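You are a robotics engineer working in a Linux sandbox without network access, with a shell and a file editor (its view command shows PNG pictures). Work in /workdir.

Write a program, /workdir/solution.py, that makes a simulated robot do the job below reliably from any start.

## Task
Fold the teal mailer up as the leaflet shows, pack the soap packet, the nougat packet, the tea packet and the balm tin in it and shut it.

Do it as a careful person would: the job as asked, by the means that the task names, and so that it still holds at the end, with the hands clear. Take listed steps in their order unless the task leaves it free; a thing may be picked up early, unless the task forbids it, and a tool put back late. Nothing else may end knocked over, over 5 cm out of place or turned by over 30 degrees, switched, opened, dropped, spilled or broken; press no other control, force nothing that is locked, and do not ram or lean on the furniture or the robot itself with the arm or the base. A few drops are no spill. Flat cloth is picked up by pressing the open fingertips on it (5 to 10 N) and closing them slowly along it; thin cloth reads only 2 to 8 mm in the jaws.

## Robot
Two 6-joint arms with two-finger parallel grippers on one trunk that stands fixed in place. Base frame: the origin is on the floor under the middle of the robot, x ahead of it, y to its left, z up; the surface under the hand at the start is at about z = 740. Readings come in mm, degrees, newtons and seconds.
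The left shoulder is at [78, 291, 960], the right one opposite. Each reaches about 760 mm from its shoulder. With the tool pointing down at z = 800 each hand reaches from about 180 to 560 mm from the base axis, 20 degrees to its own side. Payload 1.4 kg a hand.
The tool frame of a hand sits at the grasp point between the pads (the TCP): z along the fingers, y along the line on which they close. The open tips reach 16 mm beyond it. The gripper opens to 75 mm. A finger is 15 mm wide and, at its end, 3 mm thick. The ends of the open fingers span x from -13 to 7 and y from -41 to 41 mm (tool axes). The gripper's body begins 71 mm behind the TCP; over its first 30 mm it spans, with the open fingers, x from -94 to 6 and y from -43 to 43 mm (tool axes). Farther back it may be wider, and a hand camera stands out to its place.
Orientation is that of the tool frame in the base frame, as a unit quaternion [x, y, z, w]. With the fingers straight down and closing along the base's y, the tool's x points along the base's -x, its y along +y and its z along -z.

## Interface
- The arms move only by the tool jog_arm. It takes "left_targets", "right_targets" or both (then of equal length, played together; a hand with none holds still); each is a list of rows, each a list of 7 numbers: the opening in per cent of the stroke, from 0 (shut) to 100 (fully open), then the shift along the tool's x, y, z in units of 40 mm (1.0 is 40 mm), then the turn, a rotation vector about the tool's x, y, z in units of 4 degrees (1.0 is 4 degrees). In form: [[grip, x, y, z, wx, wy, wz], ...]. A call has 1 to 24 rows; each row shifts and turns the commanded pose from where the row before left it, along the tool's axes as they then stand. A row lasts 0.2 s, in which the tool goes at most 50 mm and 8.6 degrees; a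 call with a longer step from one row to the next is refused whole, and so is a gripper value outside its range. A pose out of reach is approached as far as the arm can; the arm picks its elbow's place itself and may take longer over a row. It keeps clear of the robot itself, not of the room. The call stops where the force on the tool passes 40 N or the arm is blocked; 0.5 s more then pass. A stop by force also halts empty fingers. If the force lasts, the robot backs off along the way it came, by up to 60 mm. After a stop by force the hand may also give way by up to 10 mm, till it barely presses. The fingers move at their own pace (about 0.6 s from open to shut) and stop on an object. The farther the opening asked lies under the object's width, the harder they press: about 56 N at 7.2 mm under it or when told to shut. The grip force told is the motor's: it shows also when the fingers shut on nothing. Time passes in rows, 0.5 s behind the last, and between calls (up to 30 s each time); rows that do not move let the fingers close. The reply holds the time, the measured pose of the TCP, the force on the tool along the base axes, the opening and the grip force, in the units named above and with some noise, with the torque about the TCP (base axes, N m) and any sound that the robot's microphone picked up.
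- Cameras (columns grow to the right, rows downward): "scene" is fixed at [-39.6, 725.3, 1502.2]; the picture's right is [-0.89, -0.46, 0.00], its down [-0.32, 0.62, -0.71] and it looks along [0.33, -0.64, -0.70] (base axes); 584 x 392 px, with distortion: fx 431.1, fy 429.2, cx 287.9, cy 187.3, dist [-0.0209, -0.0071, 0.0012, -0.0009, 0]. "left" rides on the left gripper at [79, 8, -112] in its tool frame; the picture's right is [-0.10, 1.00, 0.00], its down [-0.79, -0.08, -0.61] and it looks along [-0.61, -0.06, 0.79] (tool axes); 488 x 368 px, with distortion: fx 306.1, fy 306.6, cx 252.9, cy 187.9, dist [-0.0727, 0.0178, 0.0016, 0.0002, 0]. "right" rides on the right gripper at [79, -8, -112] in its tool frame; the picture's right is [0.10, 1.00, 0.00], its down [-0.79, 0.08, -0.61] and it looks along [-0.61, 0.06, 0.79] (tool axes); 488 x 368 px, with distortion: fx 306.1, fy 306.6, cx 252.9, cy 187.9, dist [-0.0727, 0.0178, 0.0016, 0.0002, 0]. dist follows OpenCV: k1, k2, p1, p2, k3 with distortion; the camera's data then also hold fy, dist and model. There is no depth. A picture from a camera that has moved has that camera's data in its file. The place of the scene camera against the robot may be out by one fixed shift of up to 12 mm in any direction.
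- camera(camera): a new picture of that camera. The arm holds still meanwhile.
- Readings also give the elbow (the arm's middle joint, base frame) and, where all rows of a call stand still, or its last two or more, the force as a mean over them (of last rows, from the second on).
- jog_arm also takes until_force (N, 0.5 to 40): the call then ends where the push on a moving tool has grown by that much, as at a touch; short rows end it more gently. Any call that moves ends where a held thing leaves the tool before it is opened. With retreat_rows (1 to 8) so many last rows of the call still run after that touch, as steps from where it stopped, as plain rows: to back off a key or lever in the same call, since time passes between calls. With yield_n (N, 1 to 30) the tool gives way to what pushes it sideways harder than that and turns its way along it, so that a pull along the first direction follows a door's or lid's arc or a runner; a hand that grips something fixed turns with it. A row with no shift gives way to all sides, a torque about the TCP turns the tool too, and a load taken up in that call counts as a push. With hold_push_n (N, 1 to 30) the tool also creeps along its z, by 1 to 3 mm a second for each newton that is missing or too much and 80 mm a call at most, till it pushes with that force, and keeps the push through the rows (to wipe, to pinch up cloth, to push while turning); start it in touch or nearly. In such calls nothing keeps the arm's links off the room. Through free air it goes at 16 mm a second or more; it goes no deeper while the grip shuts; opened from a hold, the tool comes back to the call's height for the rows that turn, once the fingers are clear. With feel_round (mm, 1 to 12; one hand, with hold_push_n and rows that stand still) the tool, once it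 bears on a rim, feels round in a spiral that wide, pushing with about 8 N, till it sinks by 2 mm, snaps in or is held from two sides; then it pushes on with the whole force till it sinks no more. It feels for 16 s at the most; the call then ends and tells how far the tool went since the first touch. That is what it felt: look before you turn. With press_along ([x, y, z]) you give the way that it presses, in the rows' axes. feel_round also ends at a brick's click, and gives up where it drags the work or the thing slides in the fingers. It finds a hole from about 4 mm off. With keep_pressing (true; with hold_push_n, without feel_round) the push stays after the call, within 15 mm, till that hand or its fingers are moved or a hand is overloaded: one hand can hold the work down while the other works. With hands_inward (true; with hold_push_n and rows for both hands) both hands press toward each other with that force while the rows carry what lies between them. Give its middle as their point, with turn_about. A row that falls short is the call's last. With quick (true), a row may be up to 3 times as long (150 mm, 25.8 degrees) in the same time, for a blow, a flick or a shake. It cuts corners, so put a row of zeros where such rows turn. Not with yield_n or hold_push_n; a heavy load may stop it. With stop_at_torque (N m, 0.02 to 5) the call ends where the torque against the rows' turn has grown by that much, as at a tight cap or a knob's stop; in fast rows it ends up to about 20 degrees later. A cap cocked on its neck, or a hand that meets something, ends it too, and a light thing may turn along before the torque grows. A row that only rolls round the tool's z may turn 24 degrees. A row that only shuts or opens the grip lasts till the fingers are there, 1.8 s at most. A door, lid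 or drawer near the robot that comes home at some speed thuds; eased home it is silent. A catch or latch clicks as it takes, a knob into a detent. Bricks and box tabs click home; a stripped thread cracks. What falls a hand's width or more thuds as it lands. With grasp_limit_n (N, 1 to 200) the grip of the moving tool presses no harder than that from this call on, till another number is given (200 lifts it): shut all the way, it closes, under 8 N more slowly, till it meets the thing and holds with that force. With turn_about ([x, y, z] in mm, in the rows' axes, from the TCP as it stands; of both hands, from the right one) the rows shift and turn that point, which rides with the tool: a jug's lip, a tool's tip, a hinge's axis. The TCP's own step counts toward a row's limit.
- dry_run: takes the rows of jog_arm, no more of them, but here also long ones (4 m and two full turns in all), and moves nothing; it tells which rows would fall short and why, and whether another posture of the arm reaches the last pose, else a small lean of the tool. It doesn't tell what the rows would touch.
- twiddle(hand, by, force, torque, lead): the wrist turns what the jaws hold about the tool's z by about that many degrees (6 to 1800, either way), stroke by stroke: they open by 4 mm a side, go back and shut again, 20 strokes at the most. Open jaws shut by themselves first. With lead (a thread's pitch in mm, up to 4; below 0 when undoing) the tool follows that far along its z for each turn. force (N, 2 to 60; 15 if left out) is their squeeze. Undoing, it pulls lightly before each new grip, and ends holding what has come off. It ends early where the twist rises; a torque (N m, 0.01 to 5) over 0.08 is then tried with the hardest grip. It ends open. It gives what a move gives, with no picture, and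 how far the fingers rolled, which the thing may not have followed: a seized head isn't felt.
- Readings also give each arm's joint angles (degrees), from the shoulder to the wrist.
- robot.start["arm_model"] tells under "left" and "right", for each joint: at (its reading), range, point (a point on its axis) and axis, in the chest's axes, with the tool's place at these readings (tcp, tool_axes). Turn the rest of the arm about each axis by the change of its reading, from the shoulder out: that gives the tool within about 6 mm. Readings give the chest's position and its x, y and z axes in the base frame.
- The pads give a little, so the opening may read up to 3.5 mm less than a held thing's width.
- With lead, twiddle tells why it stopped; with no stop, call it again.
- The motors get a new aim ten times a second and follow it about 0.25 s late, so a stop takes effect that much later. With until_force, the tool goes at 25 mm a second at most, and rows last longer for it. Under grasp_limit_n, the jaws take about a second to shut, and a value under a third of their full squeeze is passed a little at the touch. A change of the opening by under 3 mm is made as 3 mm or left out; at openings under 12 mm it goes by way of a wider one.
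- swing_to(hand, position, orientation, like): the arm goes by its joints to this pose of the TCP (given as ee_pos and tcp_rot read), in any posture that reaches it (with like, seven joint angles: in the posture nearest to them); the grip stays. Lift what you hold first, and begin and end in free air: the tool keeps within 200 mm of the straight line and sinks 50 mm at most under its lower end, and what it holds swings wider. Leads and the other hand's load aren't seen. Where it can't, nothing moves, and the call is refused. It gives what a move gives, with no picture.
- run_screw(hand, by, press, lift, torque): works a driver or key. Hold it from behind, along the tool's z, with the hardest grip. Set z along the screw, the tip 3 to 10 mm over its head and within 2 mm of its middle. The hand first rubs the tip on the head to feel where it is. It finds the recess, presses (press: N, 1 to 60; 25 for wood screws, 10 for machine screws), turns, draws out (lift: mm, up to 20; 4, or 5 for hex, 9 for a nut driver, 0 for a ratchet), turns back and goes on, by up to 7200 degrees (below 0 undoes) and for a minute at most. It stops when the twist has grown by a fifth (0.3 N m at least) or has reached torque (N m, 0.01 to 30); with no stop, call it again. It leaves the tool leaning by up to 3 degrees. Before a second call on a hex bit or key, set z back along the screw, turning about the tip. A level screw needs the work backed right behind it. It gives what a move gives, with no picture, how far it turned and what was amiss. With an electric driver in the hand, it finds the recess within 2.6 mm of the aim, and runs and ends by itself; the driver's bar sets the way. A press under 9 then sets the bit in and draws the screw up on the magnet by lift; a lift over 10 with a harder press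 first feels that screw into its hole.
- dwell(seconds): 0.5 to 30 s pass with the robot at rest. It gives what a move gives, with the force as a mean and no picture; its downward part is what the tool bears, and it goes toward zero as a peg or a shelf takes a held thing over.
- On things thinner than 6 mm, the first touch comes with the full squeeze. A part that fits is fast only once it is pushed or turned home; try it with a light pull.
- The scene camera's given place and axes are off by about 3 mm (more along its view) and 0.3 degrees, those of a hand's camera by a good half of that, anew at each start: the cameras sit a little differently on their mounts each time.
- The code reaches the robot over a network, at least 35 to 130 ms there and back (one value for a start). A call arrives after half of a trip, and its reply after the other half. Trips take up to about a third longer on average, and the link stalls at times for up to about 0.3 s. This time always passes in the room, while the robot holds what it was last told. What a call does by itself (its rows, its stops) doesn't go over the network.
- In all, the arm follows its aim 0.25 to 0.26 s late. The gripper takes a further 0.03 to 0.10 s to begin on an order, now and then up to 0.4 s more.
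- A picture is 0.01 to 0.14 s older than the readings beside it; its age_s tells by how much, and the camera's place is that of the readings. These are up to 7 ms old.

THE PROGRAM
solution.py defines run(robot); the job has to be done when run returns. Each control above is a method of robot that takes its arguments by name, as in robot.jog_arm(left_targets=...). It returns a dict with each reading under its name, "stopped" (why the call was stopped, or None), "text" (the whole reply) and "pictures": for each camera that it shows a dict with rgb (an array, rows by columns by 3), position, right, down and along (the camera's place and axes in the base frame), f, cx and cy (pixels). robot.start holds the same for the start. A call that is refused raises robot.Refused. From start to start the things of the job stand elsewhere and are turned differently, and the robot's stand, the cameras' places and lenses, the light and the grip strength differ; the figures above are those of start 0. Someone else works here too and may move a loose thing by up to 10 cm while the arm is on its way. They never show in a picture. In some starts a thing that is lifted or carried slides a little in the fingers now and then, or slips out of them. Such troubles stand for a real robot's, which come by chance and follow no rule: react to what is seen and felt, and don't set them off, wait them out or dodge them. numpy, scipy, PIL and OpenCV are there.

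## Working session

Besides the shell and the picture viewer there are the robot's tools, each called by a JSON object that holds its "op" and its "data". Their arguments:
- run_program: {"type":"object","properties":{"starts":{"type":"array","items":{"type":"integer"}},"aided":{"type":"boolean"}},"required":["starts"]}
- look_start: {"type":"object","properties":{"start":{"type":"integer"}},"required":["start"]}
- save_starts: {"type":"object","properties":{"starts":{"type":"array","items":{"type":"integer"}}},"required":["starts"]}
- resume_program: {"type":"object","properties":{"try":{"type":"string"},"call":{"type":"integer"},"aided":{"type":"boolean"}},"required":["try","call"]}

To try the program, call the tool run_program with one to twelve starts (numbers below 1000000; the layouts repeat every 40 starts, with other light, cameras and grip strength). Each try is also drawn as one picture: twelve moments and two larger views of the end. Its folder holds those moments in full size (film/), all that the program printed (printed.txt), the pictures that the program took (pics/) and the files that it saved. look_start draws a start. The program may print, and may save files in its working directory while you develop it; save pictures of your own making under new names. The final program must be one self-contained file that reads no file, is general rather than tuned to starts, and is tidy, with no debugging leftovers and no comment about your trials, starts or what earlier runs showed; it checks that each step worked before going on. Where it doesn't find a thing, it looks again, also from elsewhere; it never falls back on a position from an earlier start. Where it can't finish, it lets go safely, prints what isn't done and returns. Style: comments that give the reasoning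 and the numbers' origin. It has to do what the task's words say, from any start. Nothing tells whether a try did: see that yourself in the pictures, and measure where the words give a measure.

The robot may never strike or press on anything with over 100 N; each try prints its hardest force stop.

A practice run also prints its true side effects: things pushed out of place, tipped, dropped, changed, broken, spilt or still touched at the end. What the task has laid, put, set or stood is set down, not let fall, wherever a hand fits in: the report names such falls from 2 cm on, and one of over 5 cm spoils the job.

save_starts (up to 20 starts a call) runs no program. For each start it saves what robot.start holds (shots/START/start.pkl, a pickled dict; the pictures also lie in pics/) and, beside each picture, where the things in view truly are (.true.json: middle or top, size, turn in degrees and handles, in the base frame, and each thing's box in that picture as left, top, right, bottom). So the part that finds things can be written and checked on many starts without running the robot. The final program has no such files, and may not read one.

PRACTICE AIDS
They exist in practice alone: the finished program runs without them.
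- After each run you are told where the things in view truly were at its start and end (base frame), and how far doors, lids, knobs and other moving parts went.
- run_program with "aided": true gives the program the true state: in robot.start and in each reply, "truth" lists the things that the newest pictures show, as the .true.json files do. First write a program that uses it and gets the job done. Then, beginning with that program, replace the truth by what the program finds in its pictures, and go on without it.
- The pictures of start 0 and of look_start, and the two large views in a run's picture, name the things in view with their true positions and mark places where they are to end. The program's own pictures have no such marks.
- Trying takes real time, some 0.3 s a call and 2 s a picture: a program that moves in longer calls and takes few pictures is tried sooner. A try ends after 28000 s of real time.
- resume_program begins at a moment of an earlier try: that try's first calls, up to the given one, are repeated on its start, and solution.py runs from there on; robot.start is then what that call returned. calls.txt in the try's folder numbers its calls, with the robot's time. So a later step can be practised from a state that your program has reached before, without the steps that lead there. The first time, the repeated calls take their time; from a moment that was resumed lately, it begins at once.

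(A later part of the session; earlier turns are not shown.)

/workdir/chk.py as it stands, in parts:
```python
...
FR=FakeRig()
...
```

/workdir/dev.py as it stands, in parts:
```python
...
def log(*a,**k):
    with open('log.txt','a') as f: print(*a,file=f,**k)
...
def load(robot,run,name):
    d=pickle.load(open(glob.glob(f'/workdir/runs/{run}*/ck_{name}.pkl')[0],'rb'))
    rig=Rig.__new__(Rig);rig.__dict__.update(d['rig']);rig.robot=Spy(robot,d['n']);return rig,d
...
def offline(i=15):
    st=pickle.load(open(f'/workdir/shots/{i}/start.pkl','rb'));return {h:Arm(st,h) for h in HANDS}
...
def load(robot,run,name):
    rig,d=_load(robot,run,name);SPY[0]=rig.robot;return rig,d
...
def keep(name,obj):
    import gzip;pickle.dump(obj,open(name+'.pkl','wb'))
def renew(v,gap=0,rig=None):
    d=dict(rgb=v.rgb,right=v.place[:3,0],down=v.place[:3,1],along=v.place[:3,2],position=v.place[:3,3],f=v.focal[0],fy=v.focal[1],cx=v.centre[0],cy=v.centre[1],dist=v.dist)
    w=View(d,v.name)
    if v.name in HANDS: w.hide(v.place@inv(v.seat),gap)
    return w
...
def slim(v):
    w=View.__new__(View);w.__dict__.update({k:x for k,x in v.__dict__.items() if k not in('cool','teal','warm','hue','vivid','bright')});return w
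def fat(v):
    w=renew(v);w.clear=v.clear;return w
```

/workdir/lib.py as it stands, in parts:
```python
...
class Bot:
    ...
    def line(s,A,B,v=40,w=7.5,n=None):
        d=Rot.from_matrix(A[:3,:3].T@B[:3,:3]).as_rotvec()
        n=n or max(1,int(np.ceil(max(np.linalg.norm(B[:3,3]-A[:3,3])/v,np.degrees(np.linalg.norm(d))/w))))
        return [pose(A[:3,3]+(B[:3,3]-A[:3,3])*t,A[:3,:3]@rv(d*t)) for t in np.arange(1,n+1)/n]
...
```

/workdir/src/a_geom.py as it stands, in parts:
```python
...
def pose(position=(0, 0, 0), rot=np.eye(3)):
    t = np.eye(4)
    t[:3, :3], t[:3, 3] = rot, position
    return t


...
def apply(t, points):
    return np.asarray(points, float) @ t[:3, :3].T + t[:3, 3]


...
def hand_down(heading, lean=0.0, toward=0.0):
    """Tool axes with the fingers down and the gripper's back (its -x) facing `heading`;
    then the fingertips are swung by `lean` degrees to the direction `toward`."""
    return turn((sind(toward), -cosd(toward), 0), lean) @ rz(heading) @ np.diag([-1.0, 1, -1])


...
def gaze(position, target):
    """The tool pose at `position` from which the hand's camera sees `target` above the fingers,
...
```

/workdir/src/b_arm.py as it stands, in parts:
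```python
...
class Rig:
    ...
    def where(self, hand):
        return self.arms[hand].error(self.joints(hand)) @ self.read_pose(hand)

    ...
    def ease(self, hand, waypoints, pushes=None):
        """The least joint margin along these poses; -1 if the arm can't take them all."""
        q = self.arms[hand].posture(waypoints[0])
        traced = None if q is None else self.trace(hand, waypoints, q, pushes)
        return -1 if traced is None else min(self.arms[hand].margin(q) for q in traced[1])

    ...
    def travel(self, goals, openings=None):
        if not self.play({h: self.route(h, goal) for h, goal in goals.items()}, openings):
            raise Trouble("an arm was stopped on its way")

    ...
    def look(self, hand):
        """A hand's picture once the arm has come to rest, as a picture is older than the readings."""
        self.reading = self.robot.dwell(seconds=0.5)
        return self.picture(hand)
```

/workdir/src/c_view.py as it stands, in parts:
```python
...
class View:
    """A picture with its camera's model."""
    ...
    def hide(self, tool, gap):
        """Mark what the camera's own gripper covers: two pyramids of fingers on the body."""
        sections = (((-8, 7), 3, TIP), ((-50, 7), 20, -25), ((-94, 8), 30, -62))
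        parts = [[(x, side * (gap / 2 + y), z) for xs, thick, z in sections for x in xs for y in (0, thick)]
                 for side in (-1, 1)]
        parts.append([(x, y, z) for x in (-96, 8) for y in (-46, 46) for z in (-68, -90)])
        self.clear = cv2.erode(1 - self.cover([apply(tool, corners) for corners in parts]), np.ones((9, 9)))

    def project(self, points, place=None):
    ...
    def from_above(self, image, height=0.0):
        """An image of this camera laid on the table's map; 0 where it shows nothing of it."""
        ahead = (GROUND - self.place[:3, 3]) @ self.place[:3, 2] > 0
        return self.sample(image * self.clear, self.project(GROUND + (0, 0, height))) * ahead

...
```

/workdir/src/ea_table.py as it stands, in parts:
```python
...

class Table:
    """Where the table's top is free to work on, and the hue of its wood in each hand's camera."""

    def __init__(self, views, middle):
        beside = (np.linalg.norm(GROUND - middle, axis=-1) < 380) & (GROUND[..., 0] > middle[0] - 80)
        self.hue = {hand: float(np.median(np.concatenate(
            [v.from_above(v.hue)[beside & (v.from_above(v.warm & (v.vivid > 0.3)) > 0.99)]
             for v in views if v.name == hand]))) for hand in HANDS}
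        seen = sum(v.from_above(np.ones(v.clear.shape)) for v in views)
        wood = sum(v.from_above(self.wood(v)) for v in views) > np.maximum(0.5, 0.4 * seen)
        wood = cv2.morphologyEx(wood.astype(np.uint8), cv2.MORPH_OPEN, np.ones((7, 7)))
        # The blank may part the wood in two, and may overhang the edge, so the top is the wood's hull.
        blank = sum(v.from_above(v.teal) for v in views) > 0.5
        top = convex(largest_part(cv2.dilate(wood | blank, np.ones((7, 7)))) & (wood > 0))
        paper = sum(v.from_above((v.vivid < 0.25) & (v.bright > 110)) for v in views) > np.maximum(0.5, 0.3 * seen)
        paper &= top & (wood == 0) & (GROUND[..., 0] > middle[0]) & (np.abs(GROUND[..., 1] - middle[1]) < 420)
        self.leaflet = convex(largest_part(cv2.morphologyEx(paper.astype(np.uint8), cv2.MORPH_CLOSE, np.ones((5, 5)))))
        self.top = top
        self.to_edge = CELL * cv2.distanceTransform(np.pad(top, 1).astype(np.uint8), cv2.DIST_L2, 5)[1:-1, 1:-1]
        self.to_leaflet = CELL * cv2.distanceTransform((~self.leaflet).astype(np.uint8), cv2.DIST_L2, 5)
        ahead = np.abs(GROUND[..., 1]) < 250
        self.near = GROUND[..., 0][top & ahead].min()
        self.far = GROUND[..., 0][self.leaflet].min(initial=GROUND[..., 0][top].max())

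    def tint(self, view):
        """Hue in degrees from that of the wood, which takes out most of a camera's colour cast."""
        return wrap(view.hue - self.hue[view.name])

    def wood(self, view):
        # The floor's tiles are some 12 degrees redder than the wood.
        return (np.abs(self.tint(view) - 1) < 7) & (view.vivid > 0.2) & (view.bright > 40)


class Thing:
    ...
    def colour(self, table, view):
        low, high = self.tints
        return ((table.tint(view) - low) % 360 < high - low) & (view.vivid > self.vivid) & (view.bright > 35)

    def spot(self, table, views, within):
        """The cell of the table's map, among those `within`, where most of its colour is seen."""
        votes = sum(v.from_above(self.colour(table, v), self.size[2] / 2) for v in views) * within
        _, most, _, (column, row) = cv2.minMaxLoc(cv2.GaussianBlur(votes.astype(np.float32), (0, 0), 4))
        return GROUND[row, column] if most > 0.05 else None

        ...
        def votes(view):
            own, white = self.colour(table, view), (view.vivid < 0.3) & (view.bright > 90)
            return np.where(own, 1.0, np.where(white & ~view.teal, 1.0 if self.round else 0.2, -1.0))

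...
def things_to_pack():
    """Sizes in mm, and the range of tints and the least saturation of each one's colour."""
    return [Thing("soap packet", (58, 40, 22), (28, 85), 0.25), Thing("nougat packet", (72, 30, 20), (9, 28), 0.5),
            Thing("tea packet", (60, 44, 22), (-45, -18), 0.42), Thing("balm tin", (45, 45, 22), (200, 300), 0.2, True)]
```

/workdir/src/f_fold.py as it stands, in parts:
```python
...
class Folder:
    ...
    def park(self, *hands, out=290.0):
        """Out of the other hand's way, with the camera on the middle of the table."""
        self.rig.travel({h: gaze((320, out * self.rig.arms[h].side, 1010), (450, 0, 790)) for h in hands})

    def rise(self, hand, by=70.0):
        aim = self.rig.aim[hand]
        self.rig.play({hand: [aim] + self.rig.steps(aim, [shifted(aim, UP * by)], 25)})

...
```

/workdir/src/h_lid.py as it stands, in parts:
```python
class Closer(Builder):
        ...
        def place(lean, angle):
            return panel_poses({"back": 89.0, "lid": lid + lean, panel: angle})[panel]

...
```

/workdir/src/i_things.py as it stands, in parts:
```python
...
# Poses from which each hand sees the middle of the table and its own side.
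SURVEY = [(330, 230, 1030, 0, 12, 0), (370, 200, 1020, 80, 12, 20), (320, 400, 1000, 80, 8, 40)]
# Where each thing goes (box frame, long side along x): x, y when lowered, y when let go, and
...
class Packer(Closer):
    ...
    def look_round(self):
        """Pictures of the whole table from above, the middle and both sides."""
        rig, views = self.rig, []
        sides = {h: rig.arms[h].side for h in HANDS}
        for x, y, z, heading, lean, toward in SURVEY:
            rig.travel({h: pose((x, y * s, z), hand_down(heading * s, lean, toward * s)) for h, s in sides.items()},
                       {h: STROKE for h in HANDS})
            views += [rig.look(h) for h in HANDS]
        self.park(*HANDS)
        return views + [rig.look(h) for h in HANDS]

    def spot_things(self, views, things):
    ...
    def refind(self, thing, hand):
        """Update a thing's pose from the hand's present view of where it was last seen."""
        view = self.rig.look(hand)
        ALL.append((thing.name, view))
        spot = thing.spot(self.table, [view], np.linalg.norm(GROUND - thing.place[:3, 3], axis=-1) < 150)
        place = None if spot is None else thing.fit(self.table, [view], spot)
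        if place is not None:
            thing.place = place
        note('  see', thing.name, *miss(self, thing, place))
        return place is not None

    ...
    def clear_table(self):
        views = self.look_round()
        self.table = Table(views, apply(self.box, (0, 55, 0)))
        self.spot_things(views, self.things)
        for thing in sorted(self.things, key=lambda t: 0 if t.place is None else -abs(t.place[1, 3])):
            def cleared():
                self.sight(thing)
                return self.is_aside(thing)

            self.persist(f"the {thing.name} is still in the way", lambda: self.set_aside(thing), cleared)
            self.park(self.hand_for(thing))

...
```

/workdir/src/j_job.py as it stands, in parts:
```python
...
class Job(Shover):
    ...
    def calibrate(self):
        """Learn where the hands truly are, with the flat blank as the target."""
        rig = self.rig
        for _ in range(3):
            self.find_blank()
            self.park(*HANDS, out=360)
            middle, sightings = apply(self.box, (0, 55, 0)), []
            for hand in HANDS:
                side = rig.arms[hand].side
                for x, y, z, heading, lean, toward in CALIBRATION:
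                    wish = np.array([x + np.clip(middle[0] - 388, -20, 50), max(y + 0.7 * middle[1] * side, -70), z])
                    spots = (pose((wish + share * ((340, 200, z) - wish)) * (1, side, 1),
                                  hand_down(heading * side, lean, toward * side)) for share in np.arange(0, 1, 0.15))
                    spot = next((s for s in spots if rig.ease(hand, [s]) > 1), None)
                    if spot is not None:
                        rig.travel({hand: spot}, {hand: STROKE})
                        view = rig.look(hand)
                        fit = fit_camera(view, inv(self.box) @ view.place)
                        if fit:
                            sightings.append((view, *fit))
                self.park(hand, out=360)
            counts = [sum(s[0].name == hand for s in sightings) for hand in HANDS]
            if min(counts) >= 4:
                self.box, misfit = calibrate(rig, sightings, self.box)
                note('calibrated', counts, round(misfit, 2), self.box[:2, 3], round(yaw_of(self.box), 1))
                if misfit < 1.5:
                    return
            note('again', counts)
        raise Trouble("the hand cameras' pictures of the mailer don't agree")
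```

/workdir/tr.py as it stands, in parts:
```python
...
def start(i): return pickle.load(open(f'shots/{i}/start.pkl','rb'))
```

```bash
cd /workdir; cat > logs.sh <<'E'
n=${2:-$(ls runs|tail -1|cut -c1-3)}
for d in $(ls -dv /workdir/runs/${n}_*); do echo "--- $(basename $d)"; grep -E "${1:-.}" $d/log.txt | cut -c1-220; done
E
cat > t12.py <<'E'
from chk import *
for s in (0,8,15):
  FR.arms=offline(s)
  print([(p,round(FR.ease(LEFT,[gaze(p,(450,0,790))]))) for p in[(320,290,1010),(320,200,1010),(320,340,1010),(340,360,990),(360,360,980),(380,380,980),(340,330,990)]])
E
python3 t12.py
```

```text
[((320, 290, 1010), 17), ((320, 200, 1010), 32), ((320, 340, 1010), 4), ((340, 360, 990), 1), ((360, 360, 980), 1), ((380, 380, 980), -1), ((340, 330, 990), 9)]
[((320, 290, 1010), 16), ((320, 200, 1010), 32), ((320, 340, 1010), 4), ((340, 360, 990), 1), ((360, 360, 980), 1), ((380, 380, 980), -1), ((340, 330, 990), 9)]
[((320, 290, 1010), 17), ((320, 200, 1010), 32), ((320, 340, 1010), 4), ((340, 360, 990), 1), ((360, 360, 980), 1), ((380, 380, 980), -1), ((340, 330, 990), 9)]
```

```bash
cd /workdir; python3 - <<'E'
p='src/f_fold.py';s=open(p).read()
s=s.replace('''    def rise(self, hand''','''    def stow(self, *hands):
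        """Far out to the side, which leaves the whole middle to the other hand."""
        self.rig.travel({h: pose((310, 400 * self.rig.arms[h].side, 1000), hand_down(0, 12, 0)) for h in hands})

    def rise(self, hand''')
open(p,'w').write(s)
p='src/j_job.py';s=open(p).read()
s=s.replace('self.park(*HANDS, out=360)','self.stow(*HANDS)').replace('self.park(hand, out=360)','self.stow(hand)')
open(p,'w').write(s)
E
python3 -c "
from chk import *
print(FR.ease(LEFT,[pose((310,400,1000),hand_down(0,12,0))]))"
```

```text
18.573706654870207
```

{"op": "run_program", "data": {"starts": [10], "aided": true}}

```text
start 10: the program ran to its end; ended at 259 s after 161 calls; force stops 0; side effects: none; picture: runs/080_start10/film.png
truly, at the start (base frame, mm): teal mailer middle [303.0, -163.0, 741.0], turned -14.0 degrees; soap packet middle [193.0, 130.0, 751.0], turned 75.0 degrees; teal mailer inside top [304.0, -159.0, 743.0], turned -14.0 degrees; nougat packet middle [292.0, 197.0, 750.0], turned 173.0 degrees; tea packet middle [235.0, -547.0, 751.0], turned -50.0 degrees; balm tin middle [463.0, -475.0, 751.0], turned 91.0 degrees; teal mailer back wall middle [324.0, -80.0, 741.0], turned to -0.0 degrees (shut 90.0, open 0.0); teal mailer left back ear middle [207.0, -52.0, 741.0], turned to 0.0 degrees (shut 90.0, open 0.0); teal mailer left lid wing middle [240.0, 29.0, 741.0], turned to 0.0 degrees (shut 90.0, open 0.0); teal mailer lid middle [344.0, 2.0, 741.0], turned to -0.0 degrees (shut 90.0, open 0.0); teal mailer left outer wall middle [180.0, -132.0, 741.0], turned to -0.0 degrees (shut 90.0, open 0.0); teal mailer tuck flap middle [364.0, 80.0, 741.0], turned to -0.0 degrees (shut 90.0, open 0.0); teal mailer right lid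 wing middle [450.0, -24.0, 741.0], turned to 0.0 degrees (shut 90.0, open 0.0); teal mailer right back ear middle [440.0, -110.0, 741.0], turned to 0.0 degrees (shut 90.0, open 0.0); teal mailer left front ear middle [166.0, -215.0, 741.0], turned to -0.0 degrees (shut 90.0, open 0.0); teal mailer front wall middle [282.0, -245.0, 741.0], turned to 0.0 degrees (shut 90.0, open 0.0)
truly, at the end (base frame, mm): teal mailer middle [303.0, -163.0, 741.0], turned -14.0 degrees; soap packet middle [193.0, 130.0, 751.0], turned 75.0 degrees; teal mailer inside top [304.0, -159.0, 743.0], turned -14.0 degrees; nougat packet middle [292.0, 197.0, 750.0], turned 173.0 degrees; tea packet middle [235.0, -547.0, 751.0], turned -50.0 degrees; balm tin middle [463.0, -475.0, 751.0], turned 91.0 degrees; teal mailer front wall middle [282.0, -245.0, 741.0], turned to 0.0 degrees (shut 90.0, open 0.0); teal mailer right front ear middle [399.0, -273.0, 741.0], turned to -0.0 degrees (shut 90.0, open 0.0); teal mailer right outer wall middle [427.0, -194.0, 741.0], turned to -0.0 degrees (shut 90.0, open 0.0); teal mailer right wall top middle [458.0, -202.0, 741.0], turned to 0.0 degrees (shut 90.0, open 0.0); teal mailer left front ear middle [166.0, -215.0, 741.0], turned to -0.0 degrees (shut 90.0, open 0.0); teal mailer right inner wall middle [489.0, -209.0, 741.0], turned to 0.0 degrees (shut 90.0, open 0.0); teal mailer left outer wall middle [180.0, -132.0, 741.0], turned to -0.0 degrees (shut 90.0, open 0.0); teal mailer back wall middle [324.0, -80.0, 741.0], turned to -0.0 degrees (shut 90.0, open 0.0); teal mailer right back ear middle [440.0, -110.0, 741.0], turned to 0.0 degrees (shut 90.0, open 0.0); teal mailer left back ear middle [207.0, -52.0, 741.0], turned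 to 0.0 degrees (shut 90.0, open 0.0)
truly, parts that move: teal mailer back wall turns from 90 (shut) to 0 (open) degrees: -0 at the start, -0 to -0 on the way, -0 at the end; teal mailer left back ear turns from 90 (shut) to 0 (open) degrees: 0 at the start, 0 to 0 on the way, 0 at the end; teal mailer left lid wing turns from 90 (shut) to 0 (open) degrees: 0 at the start, 0 to 0 on the way, 0 at the end; teal mailer lid turns from 90 (shut) to 0 (open) degrees: -0 at the start, -0 to -0 on the way, -0 at the end; teal mailer left outer wall turns from 90 (shut) to 0 (open) degrees: -0 at the start, -0 to -0 on the way, -0 at the end; teal mailer tuck flap turns from 90 (shut) to 0 (open) degrees: -0 at the start, -0 to -0 on the way, -0 at the end; teal mailer right lid wing turns from 90 (shut) to 0 (open) degrees: 0 at the start, 0 to 0 on the way, 0 at the end; teal mailer right back ear turns from 90 (shut) to 0 (open) degrees: 0 at the start, 0 to 0 on the way, 0 at the end
```

```bash
cd /workdir; sh logs.sh
```

```text
--- 080_start10
blank [ 304. -168.] -15 0.76 | #0 x=303 y=-163 yaw=-14
calibrated [6, 6] 0.73 [ 303.1 -161.9] -13.4 | #39 
== checkpoint cal at call 39
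spot soap packet [620. 540.] | #59 
spot nougat packet [296. 200.] | #59 
spot tea packet [ 236. -520.] | #59 
spot balm tin [ 452. -468.] | #59 
  see soap packet None [  10 4348] | #62 
spot soap packet [656. 528.] | #82 
  see soap packet [700. 675.] err [506.6 545.2] -18 [ 79 587] | #85 
TROUBLE the soap packet is out of reach | #85 
spot soap packet [600. 516.] | #107 
  see soap packet [710. 679.] err [517.4 548.8] -16 [  72 1120] | #111 
TROUBLE the soap packet is out of reach | #111 
spot soap packet [620. 540.] | #134 
  see soap packet None [  11 3660] | #137 
spot soap packet [608. 540.] | #157 
  see soap packet None [  32 1320] | #161 
is still in the way", lambda: self.set_aside(thing), cleared)
    ~~~~~~~~~~~~^^^^^^^^^^^^^^^^^^^^^^^^^^^^^^^^^^^^^^^^^^^^^^^^^^^^^^^^^^^^^^^^^^^^^^^^^^^^^^^^^
  File "/workdir/src/i_things.py", line 197, in persist
    if done():
       ~~~~^^
  File "/workdir/src/i_things.py", line 188, in cleared
    self.sight(thing)
    ~~~~~~~~~~^^^^^^^
  File "/workdir/src/i_things.py", line 78, in sight
    raise Trouble(f"the {thing.name} isn't to be seen")
dev.Trouble: the soap packet isn't to be seen
wall 228
```

```bash
cd /workdir; cat > t13.py <<'E'
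from dev import *
import sys
d=pickle.load(open(sys.argv[1]+'/views.pkl','rb'));V=d['V'];sel=eval(sys.argv[2]) if len(sys.argv)>2 else range(len(V))
ims=[cv2.resize(V[i][1].rgb[...,::-1],None,fx=.7,fy=.7) for i in sel]
while len(ims)%3: ims.append(0*ims[0])
cv2.imwrite('v/a.png',np.vstack([np.hstack(ims[i:i+3]) for i in range(0,len(ims),3)]));print(d['hue'])
E
ls runs/080_start10/pics | grep -v json | head -30 | tr '\n' ' '; python3 - <<'E'
import cv2,glob,numpy as np
f=sorted(glob.glob('/workdir/runs/080_start10/pics/*.png'))
ims=[cv2.resize(cv2.imread(x),(342,258)) for x in f if 42<=int(x.split('/')[-1][:3])<=62 or 0]
print(len(f),len(ims))
if len(ims)<9: ims=[cv2.resize(cv2.imread(x),(342,258)) for x in f[15:24]]
cv2.imwrite('/workdir/v/a.png',np.vstack([np.hstack(ims[i:i+3]) for i in (0,3,6)]))
E
```

```text
000_left.png 000_right.png 000_scene.png 005_left.png 008_left.png 013_left.png 016_left.png 020_left.png 023_left.png 028_right.png 032_right.png 036_right.png 040_right.png 043_right.png 047_right.png 052_left.png 054_right.png 058_left.png 060_right.png 064_left.png 066_right.png 070_left.png 072_right.png 076_left.png 080_left.png 082_right.png 086_left.png 088_right.png 091_left.png 094_right.png 60 6
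```

View /workdir/v/a.png

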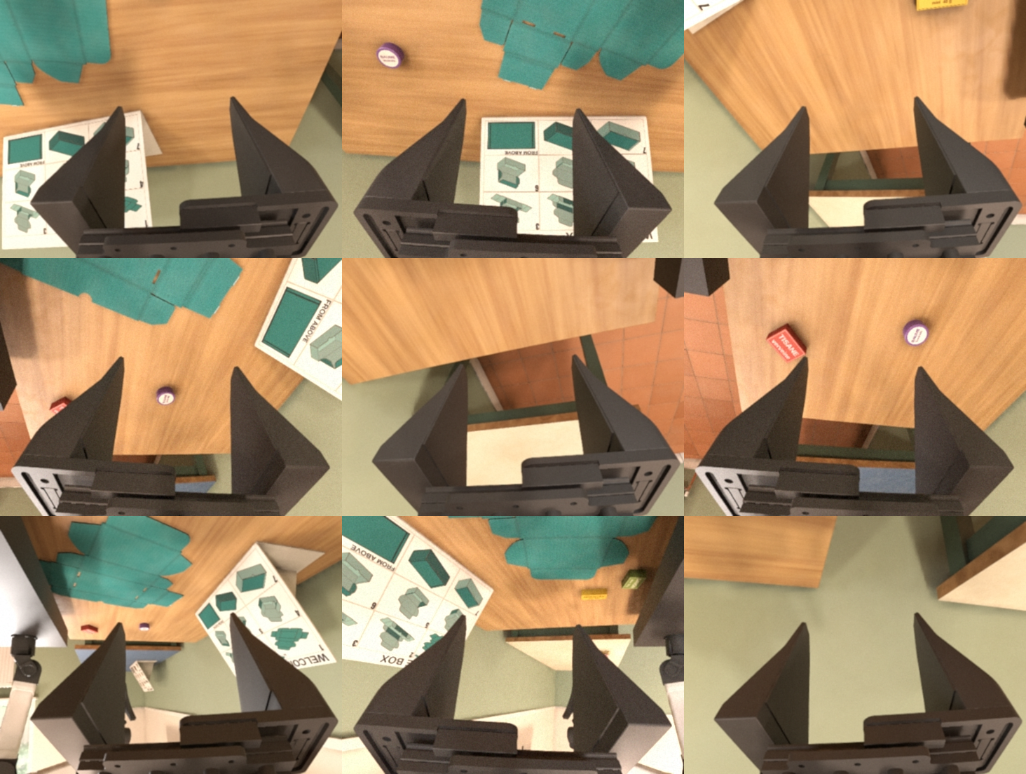

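```bash
cd /workdir; cat > t12.py <<'E'
from chk import *
d=pickle.load(open('runs/078_start0/views.pkl','rb'));V0=d['V'][0]
def cov(T,gap=75):
    v=renew(V0);v.place=T@V0.seat;v.hide(T,gap)
    m=v.from_above(np.ones(v.clear.shape));return cv2.erode((m>.99).astype(np.uint8),np.ones((9,9)))*(np.linalg.norm(GROUND-v.place[:3,3],axis=-1)<650)
need=(GROUND[...,0]>150)&(GROUND[...,0]<760)&(GROUND[...,1]>-10)&(GROUND[...,1]<660)&(np.hypot(GROUND[...,0]-60,GROUND[...,1]-300)<740)
C=[]
for x,y,z,h,l,tw in product((280,340,400),(180,300,420),(1000,1040),(-120,-80,-40,0,40,80,120),(0,12,25),(0,)):
    T=pose((x,y,z),hand_down(h,l,tw))
    if FR.ease(LEFT,[T])>6: C.append(((x,y,z,h,l,tw),cov(T)[need]>0))
print(len(C));M=np.array([c[1] for c in C]);sel=[]
for k in range(4):
    sel.append(0)
    for it in range(3):
        for j in range(len(sel)-1,-1,-1):
            rest=M[[s for i,s in enumerate(sel) if i!=j]].sum(0)
            sel[j]=int(np.argmax(M[:,rest==0].sum(1)+.1*M[:,rest==1].sum(1)))
    print([C[s][0] for s in sel],M[sel].any(0).mean().round(3))
E
python3 t12.py
```

```text
250
[(280, 420, 1040, -40, 12, 0)] 0.464
[(280, 420, 1040, -40, 12, 0), (340, 180, 1000, 40, 0, 0)] 0.705
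[(280, 420, 1040, -40, 12, 0), (340, 180, 1000, -40, 25, 0), (340, 420, 1040, 80, 12, 0)] 0.871
[(340, 300, 1000, 120, 12, 0), (400, 300, 1000, -40, 25, 0), (340, 420, 1040, 80, 12, 0), (340, 300, 1040, -120, 12, 0)] 0.968
```

```bash
cd /workdir; python3 - <<'E'
p='src/ea_table.py';s=open(p).read()
a=s.index('        wood = cv2.morphologyEx(wood.astype');b=s.index('        paper = sum(')
s=s[:a]+'''        blank = sum(v.from_above(v.teal) for v in views) > 0.5
        top = best_rectangle(np.where(wood, 1.0, np.where(blank | (seen < 0.5), -0.01, -0.6)), middle)
'''+s[b:]
s=s.replace('paper &= top & (wood == 0) &','paper &= top & ~wood &')
s=s.replace('''class Table:''','''def best_rectangle(votes, middle):
    """The rectangle of the map round `middle` that gathers the most votes."""
    def mask(x):
        corners = np.array([(-x[0], -x[2]), (x[1], -x[2]), (x[1], x[3]), (-x[0], x[3])]) @ rz(x[4])[:2, :2].T + middle[:2]
        cells = np.round((corners - GROUND[0, 0, :2]) / CELL).astype(np.int32)
        return cv2.fillConvexPoly(np.zeros(votes.shape, np.uint8), cells[:, ::-1].copy(), 1) > 0

    x = np.array([80.0, 80, 400, 400, 0])
    for _ in range(4):
        for i, values in enumerate([np.arange(40, 500, 4)] * 2 + [np.arange(300, 900, 6)] * 2 + [np.arange(-12, 12, 0.5)]):
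            x[i] = max(values, key=lambda v: votes[mask(np.r_[x[:i], v, x[i + 1:]])].sum())
    return mask(x)


class Table:''')
s=s.replace('''        votes = sum(v.from_above(self.colour(table, v), self.size[2] / 2) for v in views) * within
        _, most, _, (column, row) = cv2.minMaxLoc(cv2.GaussianBlur(votes.astype(np.float32), (0, 0), 4))
''','''        votes = sum(v.from_above(self.colour(table, v), self.size[2] / 2) for v in views).astype(np.float32)
        # Only a patch of about its size counts, not a wide area such as the floor beyond the edge.
        patches = cv2.GaussianBlur(votes, (0, 0), 4) - 2.5 * cv2.GaussianBlur(votes, (0, 0), 16)
        _, most, _, (column, row) = cv2.minMaxLoc(patches * within)
''')
open(p,'w').write(s)
p='src/i_things.py';s=open(p).read()
s=s.replace('SURVEY = [(330, 230, 1030, 0, 12, 0), (370, 200, 1020, 80, 12, 20), (320, 400, 1000, 80, 8, 40)]','SURVEY = [(340, 300, 1040, -120, 12), (400, 300, 1000, -40, 25), (340, 420, 1040, 80, 12), (340, 300, 1000, 120, 12)]')
s=s.replace('for x, y, z, heading, lean, toward in SURVEY:','for x, y, z, heading, lean in SURVEY:').replace('hand_down(heading * s, lean, toward * s)) for h, s in sides.items()},','hand_down(heading * s, lean)) for h, s in sides.items()},')
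s=s.replace('''        self.park(*HANDS)
        return views + [rig.look(h) for h in HANDS]
''','''        self.park(*HANDS)
        return views
''')
s=s.replace('''        spot = thing.spot(self.table, [view], np.linalg.norm(GROUND - thing.place[:3, 3], axis=-1) < 150)''','''        near = np.linalg.norm(GROUND - thing.place[:3, 3], axis=-1) < 150
        spot = thing.spot(self.table, [view], near & self.table.top)''')
s=s.replace('''        self.table = Table(views, apply(self.box, (0, 55, 0)))
''','''        self.table = Table(views, apply(self.box, (0, 55, 0)))
        keep('survey', dict(V=[slim(v) for v in views], B=self.box))
''')
open(p,'w').write(s)
E
cat > t11.py <<'E'
from dev import *
import sys
ims=[]
for f in sorted(glob.glob(sys.argv[1])):
    d=pickle.load(open(f,'rb'));V=[fat(v) for v in d['V'][:8]];B=d['B']
    t0=time.time();T=Table(V,apply(B,(0,55,0)));t1=time.time()
    print(f[5:17],T.hue,T.near,T.far,'t %.1f'%(t1-t0),[None if p is None else p[:2] for p in[th.spot(T,V,T.top&~T.leaflet) for th in things_to_pack()]])
    im=(sum(np.dstack([v.from_above(v.rgb[...,c]) for c in (2,1,0)]) for v in V)/np.maximum(1,sum(v.from_above(np.ones(v.clear.shape)) for v in V))[...,None]).astype(np.uint8)
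    for m,c in((T.top,(255,255,255)),(T.leaflet,(255,0,0))): im[cv2.morphologyEx(m.astype(np.uint8),cv2.MORPH_GRADIENT,np.ones((2,2)))>0]=c
    ims.append(im[::-1,::-1])
while len(ims)%3: ims.append(0*im)
cv2.imwrite('v/a.png',np.vstack([np.hstack(ims[i:i+3]) for i in range(0,len(ims),3)]))
E
python3 t11.py 'runs/078_*/views.pkl' | sed 's/array//g'
```

```text
078_start0/v {'left': 32.45553207397461, 'right': 32.17472839355469} 104.0 548.0 t 0.4 [([340., 400.]), ([344., 480.]), ([ 276., -220.]), ([ 312., -384.])]
078_start13/ {'left': 31.927326202392578, 'right': 31.081403732299805} 224.0 644.0 t 0.4 [([368., 300.]), ([492., 212.]), ([ 460., -360.]), ([ 616., -400.])]
078_start14/ {'left': 33.86433792114258, 'right': 31.822593688964844} 324.0 800.0 t 0.4 [([468., 356.]), ([588., 332.]), ([ 508., -368.]), ([ 392., -312.])]
078_start18/ {'left': 32.41046905517578, 'right': 30.8300724029541} 316.0 764.0 t 0.4 [([420., 336.]), ([540., 336.]), ([ 640., -368.]), ([ 460., -264.])]
078_start7/v {'left': 32.258731842041016, 'right': 32.30264663696289} 216.0 664.0 t 0.4 [([484., 472.]), ([560., 364.]), ([ 408., -252.]), ([ 280., -112.])]
```

{"op": "run_program", "data": {"starts": [10,1], "aided": true}}

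```text
start 10: the program ran to its end; ended at 156 s after 108 calls; force stops 0; side effects: none; picture: runs/081_start10/film.png
truly, at the start (base frame, mm): teal mailer middle [303.0, -163.0, 741.0], turned -14.0 degrees; soap packet middle [193.0, 130.0, 751.0], turned 75.0 degrees; teal mailer inside top [304.0, -159.0, 743.0], turned -14.0 degrees; nougat packet middle [292.0, 197.0, 750.0], turned 173.0 degrees; tea packet middle [235.0, -547.0, 751.0], turned -50.0 degrees; balm tin middle [463.0, -475.0, 751.0], turned 91.0 degrees; teal mailer back wall middle [324.0, -80.0, 741.0], turned to -0.0 degrees (shut 90.0, open 0.0); teal mailer left back ear middle [207.0, -52.0, 741.0], turned to 0.0 degrees (shut 90.0, open 0.0); teal mailer left lid wing middle [240.0, 29.0, 741.0], turned to 0.0 degrees (shut 90.0, open 0.0); teal mailer lid middle [344.0, 2.0, 741.0], turned to -0.0 degrees (shut 90.0, open 0.0); teal mailer left outer wall middle [180.0, -132.0, 741.0], turned to -0.0 degrees (shut 90.0, open 0.0); teal mailer tuck flap middle [364.0, 80.0, 741.0], turned to -0.0 degrees (shut 90.0, open 0.0); teal mailer right lid wing middle [450.0, -24.0, 741.0], turned to 0.0 degrees (shut 90.0, open 0.0); teal mailer right back ear middle [440.0, -110.0, 741.0], turned to 0.0 degrees (shut 90.0, open 0.0); teal mailer left front ear middle [166.0, -215.0, 741.0], turned to -0.0 degrees (shut 90.0, open 0.0); teal mailer front wall middle [282.0, -245.0, 741.0], turned to 0.0 degrees (shut 90.0, open 0.0)
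truly, at the end (base frame, mm): teal mailer middle [303.0, -163.0, 741.0], turned -14.0 degrees; soap packet middle [193.0, 130.0, 751.0], turned 75.0 degrees; teal mailer inside top [304.0, -159.0, 743.0], turned -14.0 degrees; nougat packet middle [292.0, 197.0, 750.0], turned 173.0 degrees; tea packet middle [235.0, -547.0, 751.0], turned -50.0 degrees; balm tin middle [463.0, -475.0, 751.0], turned 91.0 degrees; teal mailer front wall middle [282.0, -245.0, 741.0], turned to 0.0 degrees (shut 90.0, open 0.0); teal mailer right front ear middle [399.0, -273.0, 741.0], turned to -0.0 degrees (shut 90.0, open 0.0); teal mailer right outer wall middle [427.0, -194.0, 741.0], turned to -0.0 degrees (shut 90.0, open 0.0); teal mailer right wall top middle [458.0, -202.0, 741.0], turned to 0.0 degrees (shut 90.0, open 0.0); teal mailer left front ear middle [166.0, -215.0, 741.0], turned to -0.0 degrees (shut 90.0, open 0.0); teal mailer right inner wall middle [489.0, -209.0, 741.0], turned to 0.0 degrees (shut 90.0, open 0.0); teal mailer tuck flap middle [364.0, 80.0, 741.0], turned to -0.0 degrees (shut 90.0, open 0.0); teal mailer left outer wall middle [180.0, -132.0, 741.0], turned to -0.0 degrees (shut 90.0, open 0.0); teal mailer back wall middle [324.0, -80.0, 741.0], turned to -0.0 degrees (shut 90.0, open 0.0); teal mailer right back ear middle [440.0, -110.0, 741.0], turned to 0.0 degrees (shut 90.0, open 0.0)
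truly, parts that move: teal mailer back wall turns from 90 (shut) to 0 (open) degrees: -0 at the start, -0 to -0 on the way, -0 at the end; teal mailer left back ear turns from 90 (shut) to 0 (open) degrees: 0 at the start, 0 to 0 on the way, 0 at the end; teal mailer left lid wing turns from 90 (shut) to 0 (open) degrees: 0 at the start, 0 to 0 on the way, 0 at the end; teal mailer lid turns from 90 (shut) to 0 (open) degrees: -0 at the start, -0 to -0 on the way, -0 at the end; teal mailer left outer wall turns from 90 (shut) to 0 (open) degrees: -0 at the start, -0 to -0 on the way, -0 at the end; teal mailer tuck flap turns from 90 (shut) to 0 (open) degrees: -0 at the start, -0 to -0 on the way, -0 at the end; teal mailer right lid wing turns from 90 (shut) to 0 (open) degrees: 0 at the start, 0 to 0 on the way, 0 at the end; teal mailer right back ear turns from 90 (shut) to 0 (open) degrees: 0 at the start, 0 to 0 on the way, 0 at the end

start 1: the program ran to its end; ended at 161 s after 111 calls; force stops 0; side effects: none; picture: runs/081_start1/film.png
truly, at the start (base frame, mm): teal mailer middle [455.0, -31.0, 741.0], turned -176.0 degrees; soap packet middle [672.0, 163.0, 751.0], turned 48.0 degrees; teal mailer inside top [455.0, -35.0, 743.0], turned -176.0 degrees; nougat packet middle [485.0, 163.0, 750.0], turned 162.0 degrees; tea packet middle [357.0, -493.0, 751.0], turned -107.0 degrees; balm tin middle [510.0, -445.0, 751.0], turned -77.0 degrees; teal mailer right lid wing middle [358.0, -207.0, 741.0], turned to 0.0 degrees (shut 90.0, open 0.0); teal mailer right back ear middle [341.0, -122.0, 741.0], turned to 0.0 degrees (shut 90.0, open 0.0); teal mailer lid middle [466.0, -200.0, 741.0], turned to -0.0 degrees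 (shut 90.0, open 0.0); teal mailer tuck flap middle [470.0, -280.0, 741.0], turned to -0.0 degrees (shut 90.0, open 0.0); teal mailer back wall middle [460.0, -116.0, 741.0], turned to -0.0 degrees (shut 90.0, open 0.0); teal mailer right outer wall middle [328.0, -39.0, 741.0], turned to -0.0 degrees (shut 90.0, open 0.0); teal mailer right wall top middle [296.0, -41.0, 741.0], turned to -0.0 degrees (shut 90.0, open 0.0); teal mailer right inner wall middle [264.0, -42.0, 741.0], turned to -0.0 degrees (shut 90.0, open 0.0); teal mailer left lid wing middle [574.0, -194.0, 741.0], turned to 0.0 degrees (shut 90.0, open 0.0); teal mailer right front ear middle [330.0, 46.0, 741.0], turned to -0.0 degrees (shut 90.0, open 0.0)
truly, at the end (base frame, mm): teal mailer middle [455.0, -31.0, 741.0], turned -176.0 degrees; soap packet middle [672.0, 163.0, 751.0], turned 48.0 degrees; teal mailer inside top [455.0, -35.0, 743.0], turned -176.0 degrees; nougat packet middle [485.0, 163.0, 750.0], turned 162.0 degrees; tea packet middle [357.0, -493.0, 751.0], turned -107.0 degrees; balm tin middle [510.0, -445.0, 751.0], turned -77.0 degrees; teal mailer front wall middle [450.0, 54.0, 741.0], turned to 0.0 degrees (shut 90.0, open 0.0); teal mailer right outer wall middle [328.0, -39.0, 741.0], turned to -0.0 degrees (shut 90.0, open 0.0); teal mailer right wall top middle [296.0, -41.0, 741.0], turned to -0.0 degrees (shut 90.0, open 0.0); teal mailer right inner wall middle [264.0, -42.0, 741.0], turned to -0.0 degrees (shut 90.0, open 0.0); teal mailer left front ear middle [570.0, 61.0, 741.0], turned to -0.0 degrees (shut 90.0, open 0.0)
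truly, parts that move: teal mailer right lid wing turns from 90 (shut) to 0 (open) degrees: 0 at the start, 0 to 0 on the way, 0 at the end; teal mailer right back ear turns from 90 (shut) to 0 (open) degrees: 0 at the start, 0 to 0 on the way, 0 at the end; teal mailer lid turns from 90 (shut) to 0 (open) degrees: -0 at the start, -0 to -0 on the way, -0 at the end; teal mailer tuck flap turns from 90 (shut) to 0 (open) degrees: -0 at the start, -0 to -0 on the way, -0 at the end; teal mailer back wall turns from 90 (shut) to 0 (open) degrees: -0 at the start, -0 to -0 on the way, -0 at the end; teal mailer right outer wall turns from 90 (shut) to 0 (open) degrees: -0 at the start, -0 to -0 on the way, -0 at the end; teal mailer right wall top turns from 90 (shut) to 0 (open) degrees: -0 at the start, -0 to -0 on the way, -0 at the end; teal mailer right inner wall turns from 90 (shut) to 0 (open) degrees: -0 at the start, -0 to -0 on the way, -0 at the end
```

```bash
cd /workdir; sh logs.sh
```

```text
--- 081_start1
blank [456. -36.] -177 0.88 | #0 x=455 y=-31 yaw=-176
calibrated [6, 6] 0.78 [461.9 -33.3] -177.1 | #39 
== checkpoint cal at call 39
spot soap packet [ 672. -712.] | #61 
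spot nougat packet [488. 164.] | #61 
spot tea packet [ 368. -492.] | #61 
spot balm tin [ 508. -444.] | #61 
spot soap packet [ 640. -708.] | #83 
  see soap packet None [0 0] | #86 
spot soap packet [ 656. -708.] | #108 
  see soap packet None [0 0] | #111 
is still in the way", lambda: self.set_aside(thing), cleared)
    ~~~~~~~~~~~~^^^^^^^^^^^^^^^^^^^^^^^^^^^^^^^^^^^^^^^^^^^^^^^^^^^^^^^^^^^^^^^^^^^^^^^^^^^^^^^^^
  File "/workdir/src/i_things.py", line 199, in persist
    if done():
       ~~~~^^
  File "/workdir/src/i_things.py", line 190, in cleared
    self.sight(thing)
    ~~~~~~~~~~^^^^^^^
  File "/workdir/src/i_things.py", line 79, in sight
    raise Trouble(f"the {thing.name} isn't to be seen")
dev.Trouble: the soap packet isn't to be seen
wall 118
--- 081_start10
blank [ 304. -168.] -15 0.76 | #0 x=303 y=-163 yaw=-14
calibrated [6, 6] 0.74 [ 303.  -161.8] -13.4 | #39 
== checkpoint cal at call 39
spot soap packet [ 552. -760.] | #61 
spot nougat packet [280. 204.] | #61 
spot tea packet [ 240. -544.] | #61 
spot balm tin [ 452. -464.] | #61 
  see soap packet None [0 0] | #64 
spot soap packet [ 648. -760.] | #86 
spot soap packet [ 660. -760.] | #108 
is still in the way", lambda: self.set_aside(thing), cleared)
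    ~~~~~~~~~~~~^^^^^^^^^^^^^^^^^^^^^^^^^^^^^^^^^^^^^^^^^^^^^^^^^^^^^^^^^^^^^^^^^^^^^^^^^^^^^^^^^
  File "/workdir/src/i_things.py", line 199, in persist
    if done():
       ~~~~^^
  File "/workdir/src/i_things.py", line 190, in cleared
    self.sight(thing)
    ~~~~~~~~~~^^^^^^^
  File "/workdir/src/i_things.py", line 79, in sight
    raise Trouble(f"the {thing.name} isn't to be seen")
dev.Trouble: the soap packet isn't to be seen
wall 119
```

```bash
cd /workdir; python3 t11.py 'runs/081_*/survey.pkl' | sed 's/array//g'; python3 - <<'E'
from dev import *
out=[]
for s,(x,y) in((1,(672,163)),(10,(193,130))):
    d=pickle.load(open(f'runs/081_start{s}/survey.pkl','rb'));V=[fat(v) for v in d['V']];T=Table(V,apply(d['B'],(0,55,0)))
    th=things_to_pack()[0]
    for i,v in enumerate(V):
        u=v.project([x,y,755]).astype(int)
        if 0<u[0]<488 and 0<u[1]<368 and v.clear[u[1],u[0]]:
            sl=np.s_[max(0,u[1]-8):u[1]+8,max(0,u[0]-8):u[0]+8];print(s,i,u,np.percentile(T.tint(v)[sl],(10,50,90)),np.percentile(v.vivid[sl]*100,(10,50,90)),np.median(v.bright[sl]))
    out.append((np.clip(sum(v.from_above(th.colour(T,v),11) for v in V),0,2)*127).astype(np.uint8)[::-1,::-1])
a=cv2.imread('v/a.png');b=cv2.cvtColor(np.hstack(out+[0*out[0]]),cv2.COLOR_GRAY2BGR);cv2.imwrite('v/a.png',np.vstack([a,b])[:,:760])
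E
```

```text
081_start1/s {'left': 28.44034194946289, 'right': 30.330310821533203} 288.0 784.0 t 0.4 [([ 672., -712.]), ([488., 164.]), ([ 368., -492.]), ([ 508., -444.])]
081_start10/ {'left': 29.016780853271484, 'right': 28.874631881713867} 0.0 592.0 t 0.4 [([ 552., -760.]), ([280., 204.]), ([ 240., -544.]), ([ 452., -464.])]
1 0 [471   1] [21.5 24.2 28.1] [29.3 48.3 58.1] 190.78961
1 2 [259 158] [22.6 25.2 27.2] [36.1 48.1 58.5] 178.4974
10 0 [209 216] [17.4 23.8 27.4] [35.6 40.3 46. ] 173.7539
10 1 [212 292] [-0.3 17.5 24.1] [25.5 41.5 58.4] 102.12866
```

View /workdir/v/a.png

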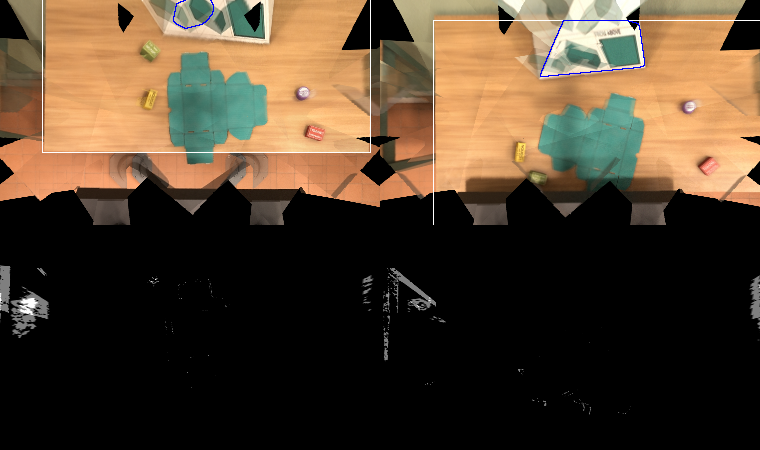

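```bash
cd /workdir; cat > t14.py <<'E'
from dev import *
import json
import matplotlib;matplotlib.use('Agg');import matplotlib.pyplot as plt
E
python3 -c "import matplotlib" 2>&1 | tail -1; cat > t14.py <<'E'
from dev import *
import json
R={n:[] for n in('soap packet','nougat packet','tea packet','balm tin')};W=[]
def lc(rgb):
    l=np.log(cv2.GaussianBlur(rgb.astype(np.float32),(0,0),.7)+4);return np.dstack([l[...,0]-l[...,1],l[...,2]-l[...,1]]),l[...,1]
for s in range(20):
    st=pickle.load(open(f'shots/{s}/start.pkl','rb'))
    for c in('scene',LEFT,RIGHT):
        v=View(st['pictures'][c],c);uv,l=lc(v.rgb);m=v.warm&(v.vivid>.3)&(v.hue>24)&(v.hue<42)
        if m.sum()<3000: continue
        w=np.median(uv[m],0);W.append(w);wl=np.median(l[m])
        for t in (lambda d:d if isinstance(d,list) else d['things'])(json.load(open(glob.glob(f'shots/{s}/pics/*{c}.true.json')[0]))):
            if t['name'] in R:
                a,b,c2,d=t['box']
                if min(a,b)<0 or c2>=uv.shape[1] or d>=uv.shape[0] or c2-a<15: continue
                x=(uv-w)[b:d,a:c2].reshape(-1,2);x=x[np.linalg.norm(x,axis=1)>.15];R[t['name']].append(x)
W=np.array(W);print(W.mean(0)*100,W.std(0)*100)
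im=np.zeros((500,700,3),np.float32)
for (n,x),col in zip(R.items(),[(0,1,0),(0,1,1),(0,0,1),(1,0,1)]):
    x=np.vstack(x);H=np.histogram2d(x[:,1],x[:,0],(500,700),((-1.25,1.25),(-1.25,2.25)))[0];H=cv2.GaussianBlur(H,(0,0),2.5);im+=(np.sqrt(H/H.max()))[...,None]*col;print(n,len(R[n]))
im=(im.clip(0,1)*255).astype(np.uint8)
for k in np.arange(-1,2.1,.5): cv2.line(im,(int((k+1.25)*200),0),(int((k+1.25)*200),500),(60+60*(k==0),)*3);cv2.line(im,(0,int((k+1.25)*200)),(700,int((k+1.25)*200)),(60+60*(k==0),)*3)
cv2.imwrite('v/a.png',im)
E
sed -i 's/(60+60\*(k==0),)/(int(60+60*(k==0)),)/g' t14.py; python3 t14.py
```

```text
ModuleNotFoundError: No module named 'matplotlib'Traceback (most recent call last):
  File "/workdir/t14.py", line 14, in <module>
    a,b,c2,d=t['box']
             ~^^^^^^^
KeyError: 'box'
```

View /workdir/v/a.png

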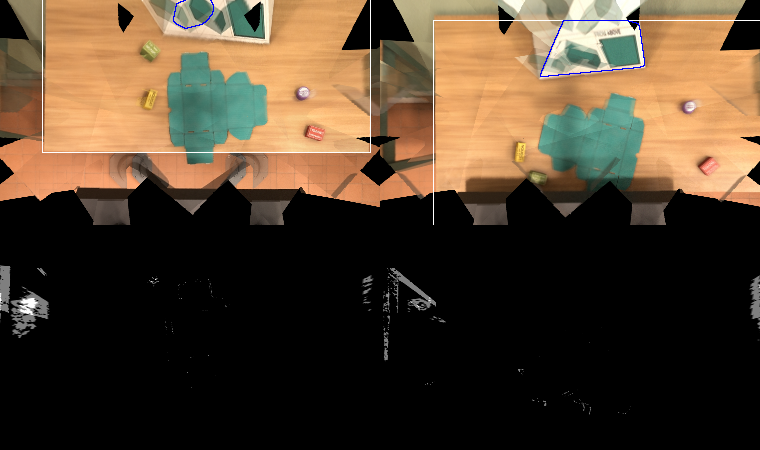

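```bash
cd /workdir; sed -i "s/if t\['name'\] in R:/if t['name'] in R and 'box' in t:/" t14.py; python3 t14.py
```

```text
[ 27.1 -41.2] [3.1 4.3]
soap packet 26
nougat packet 30
tea packet 31
balm tin 28
```

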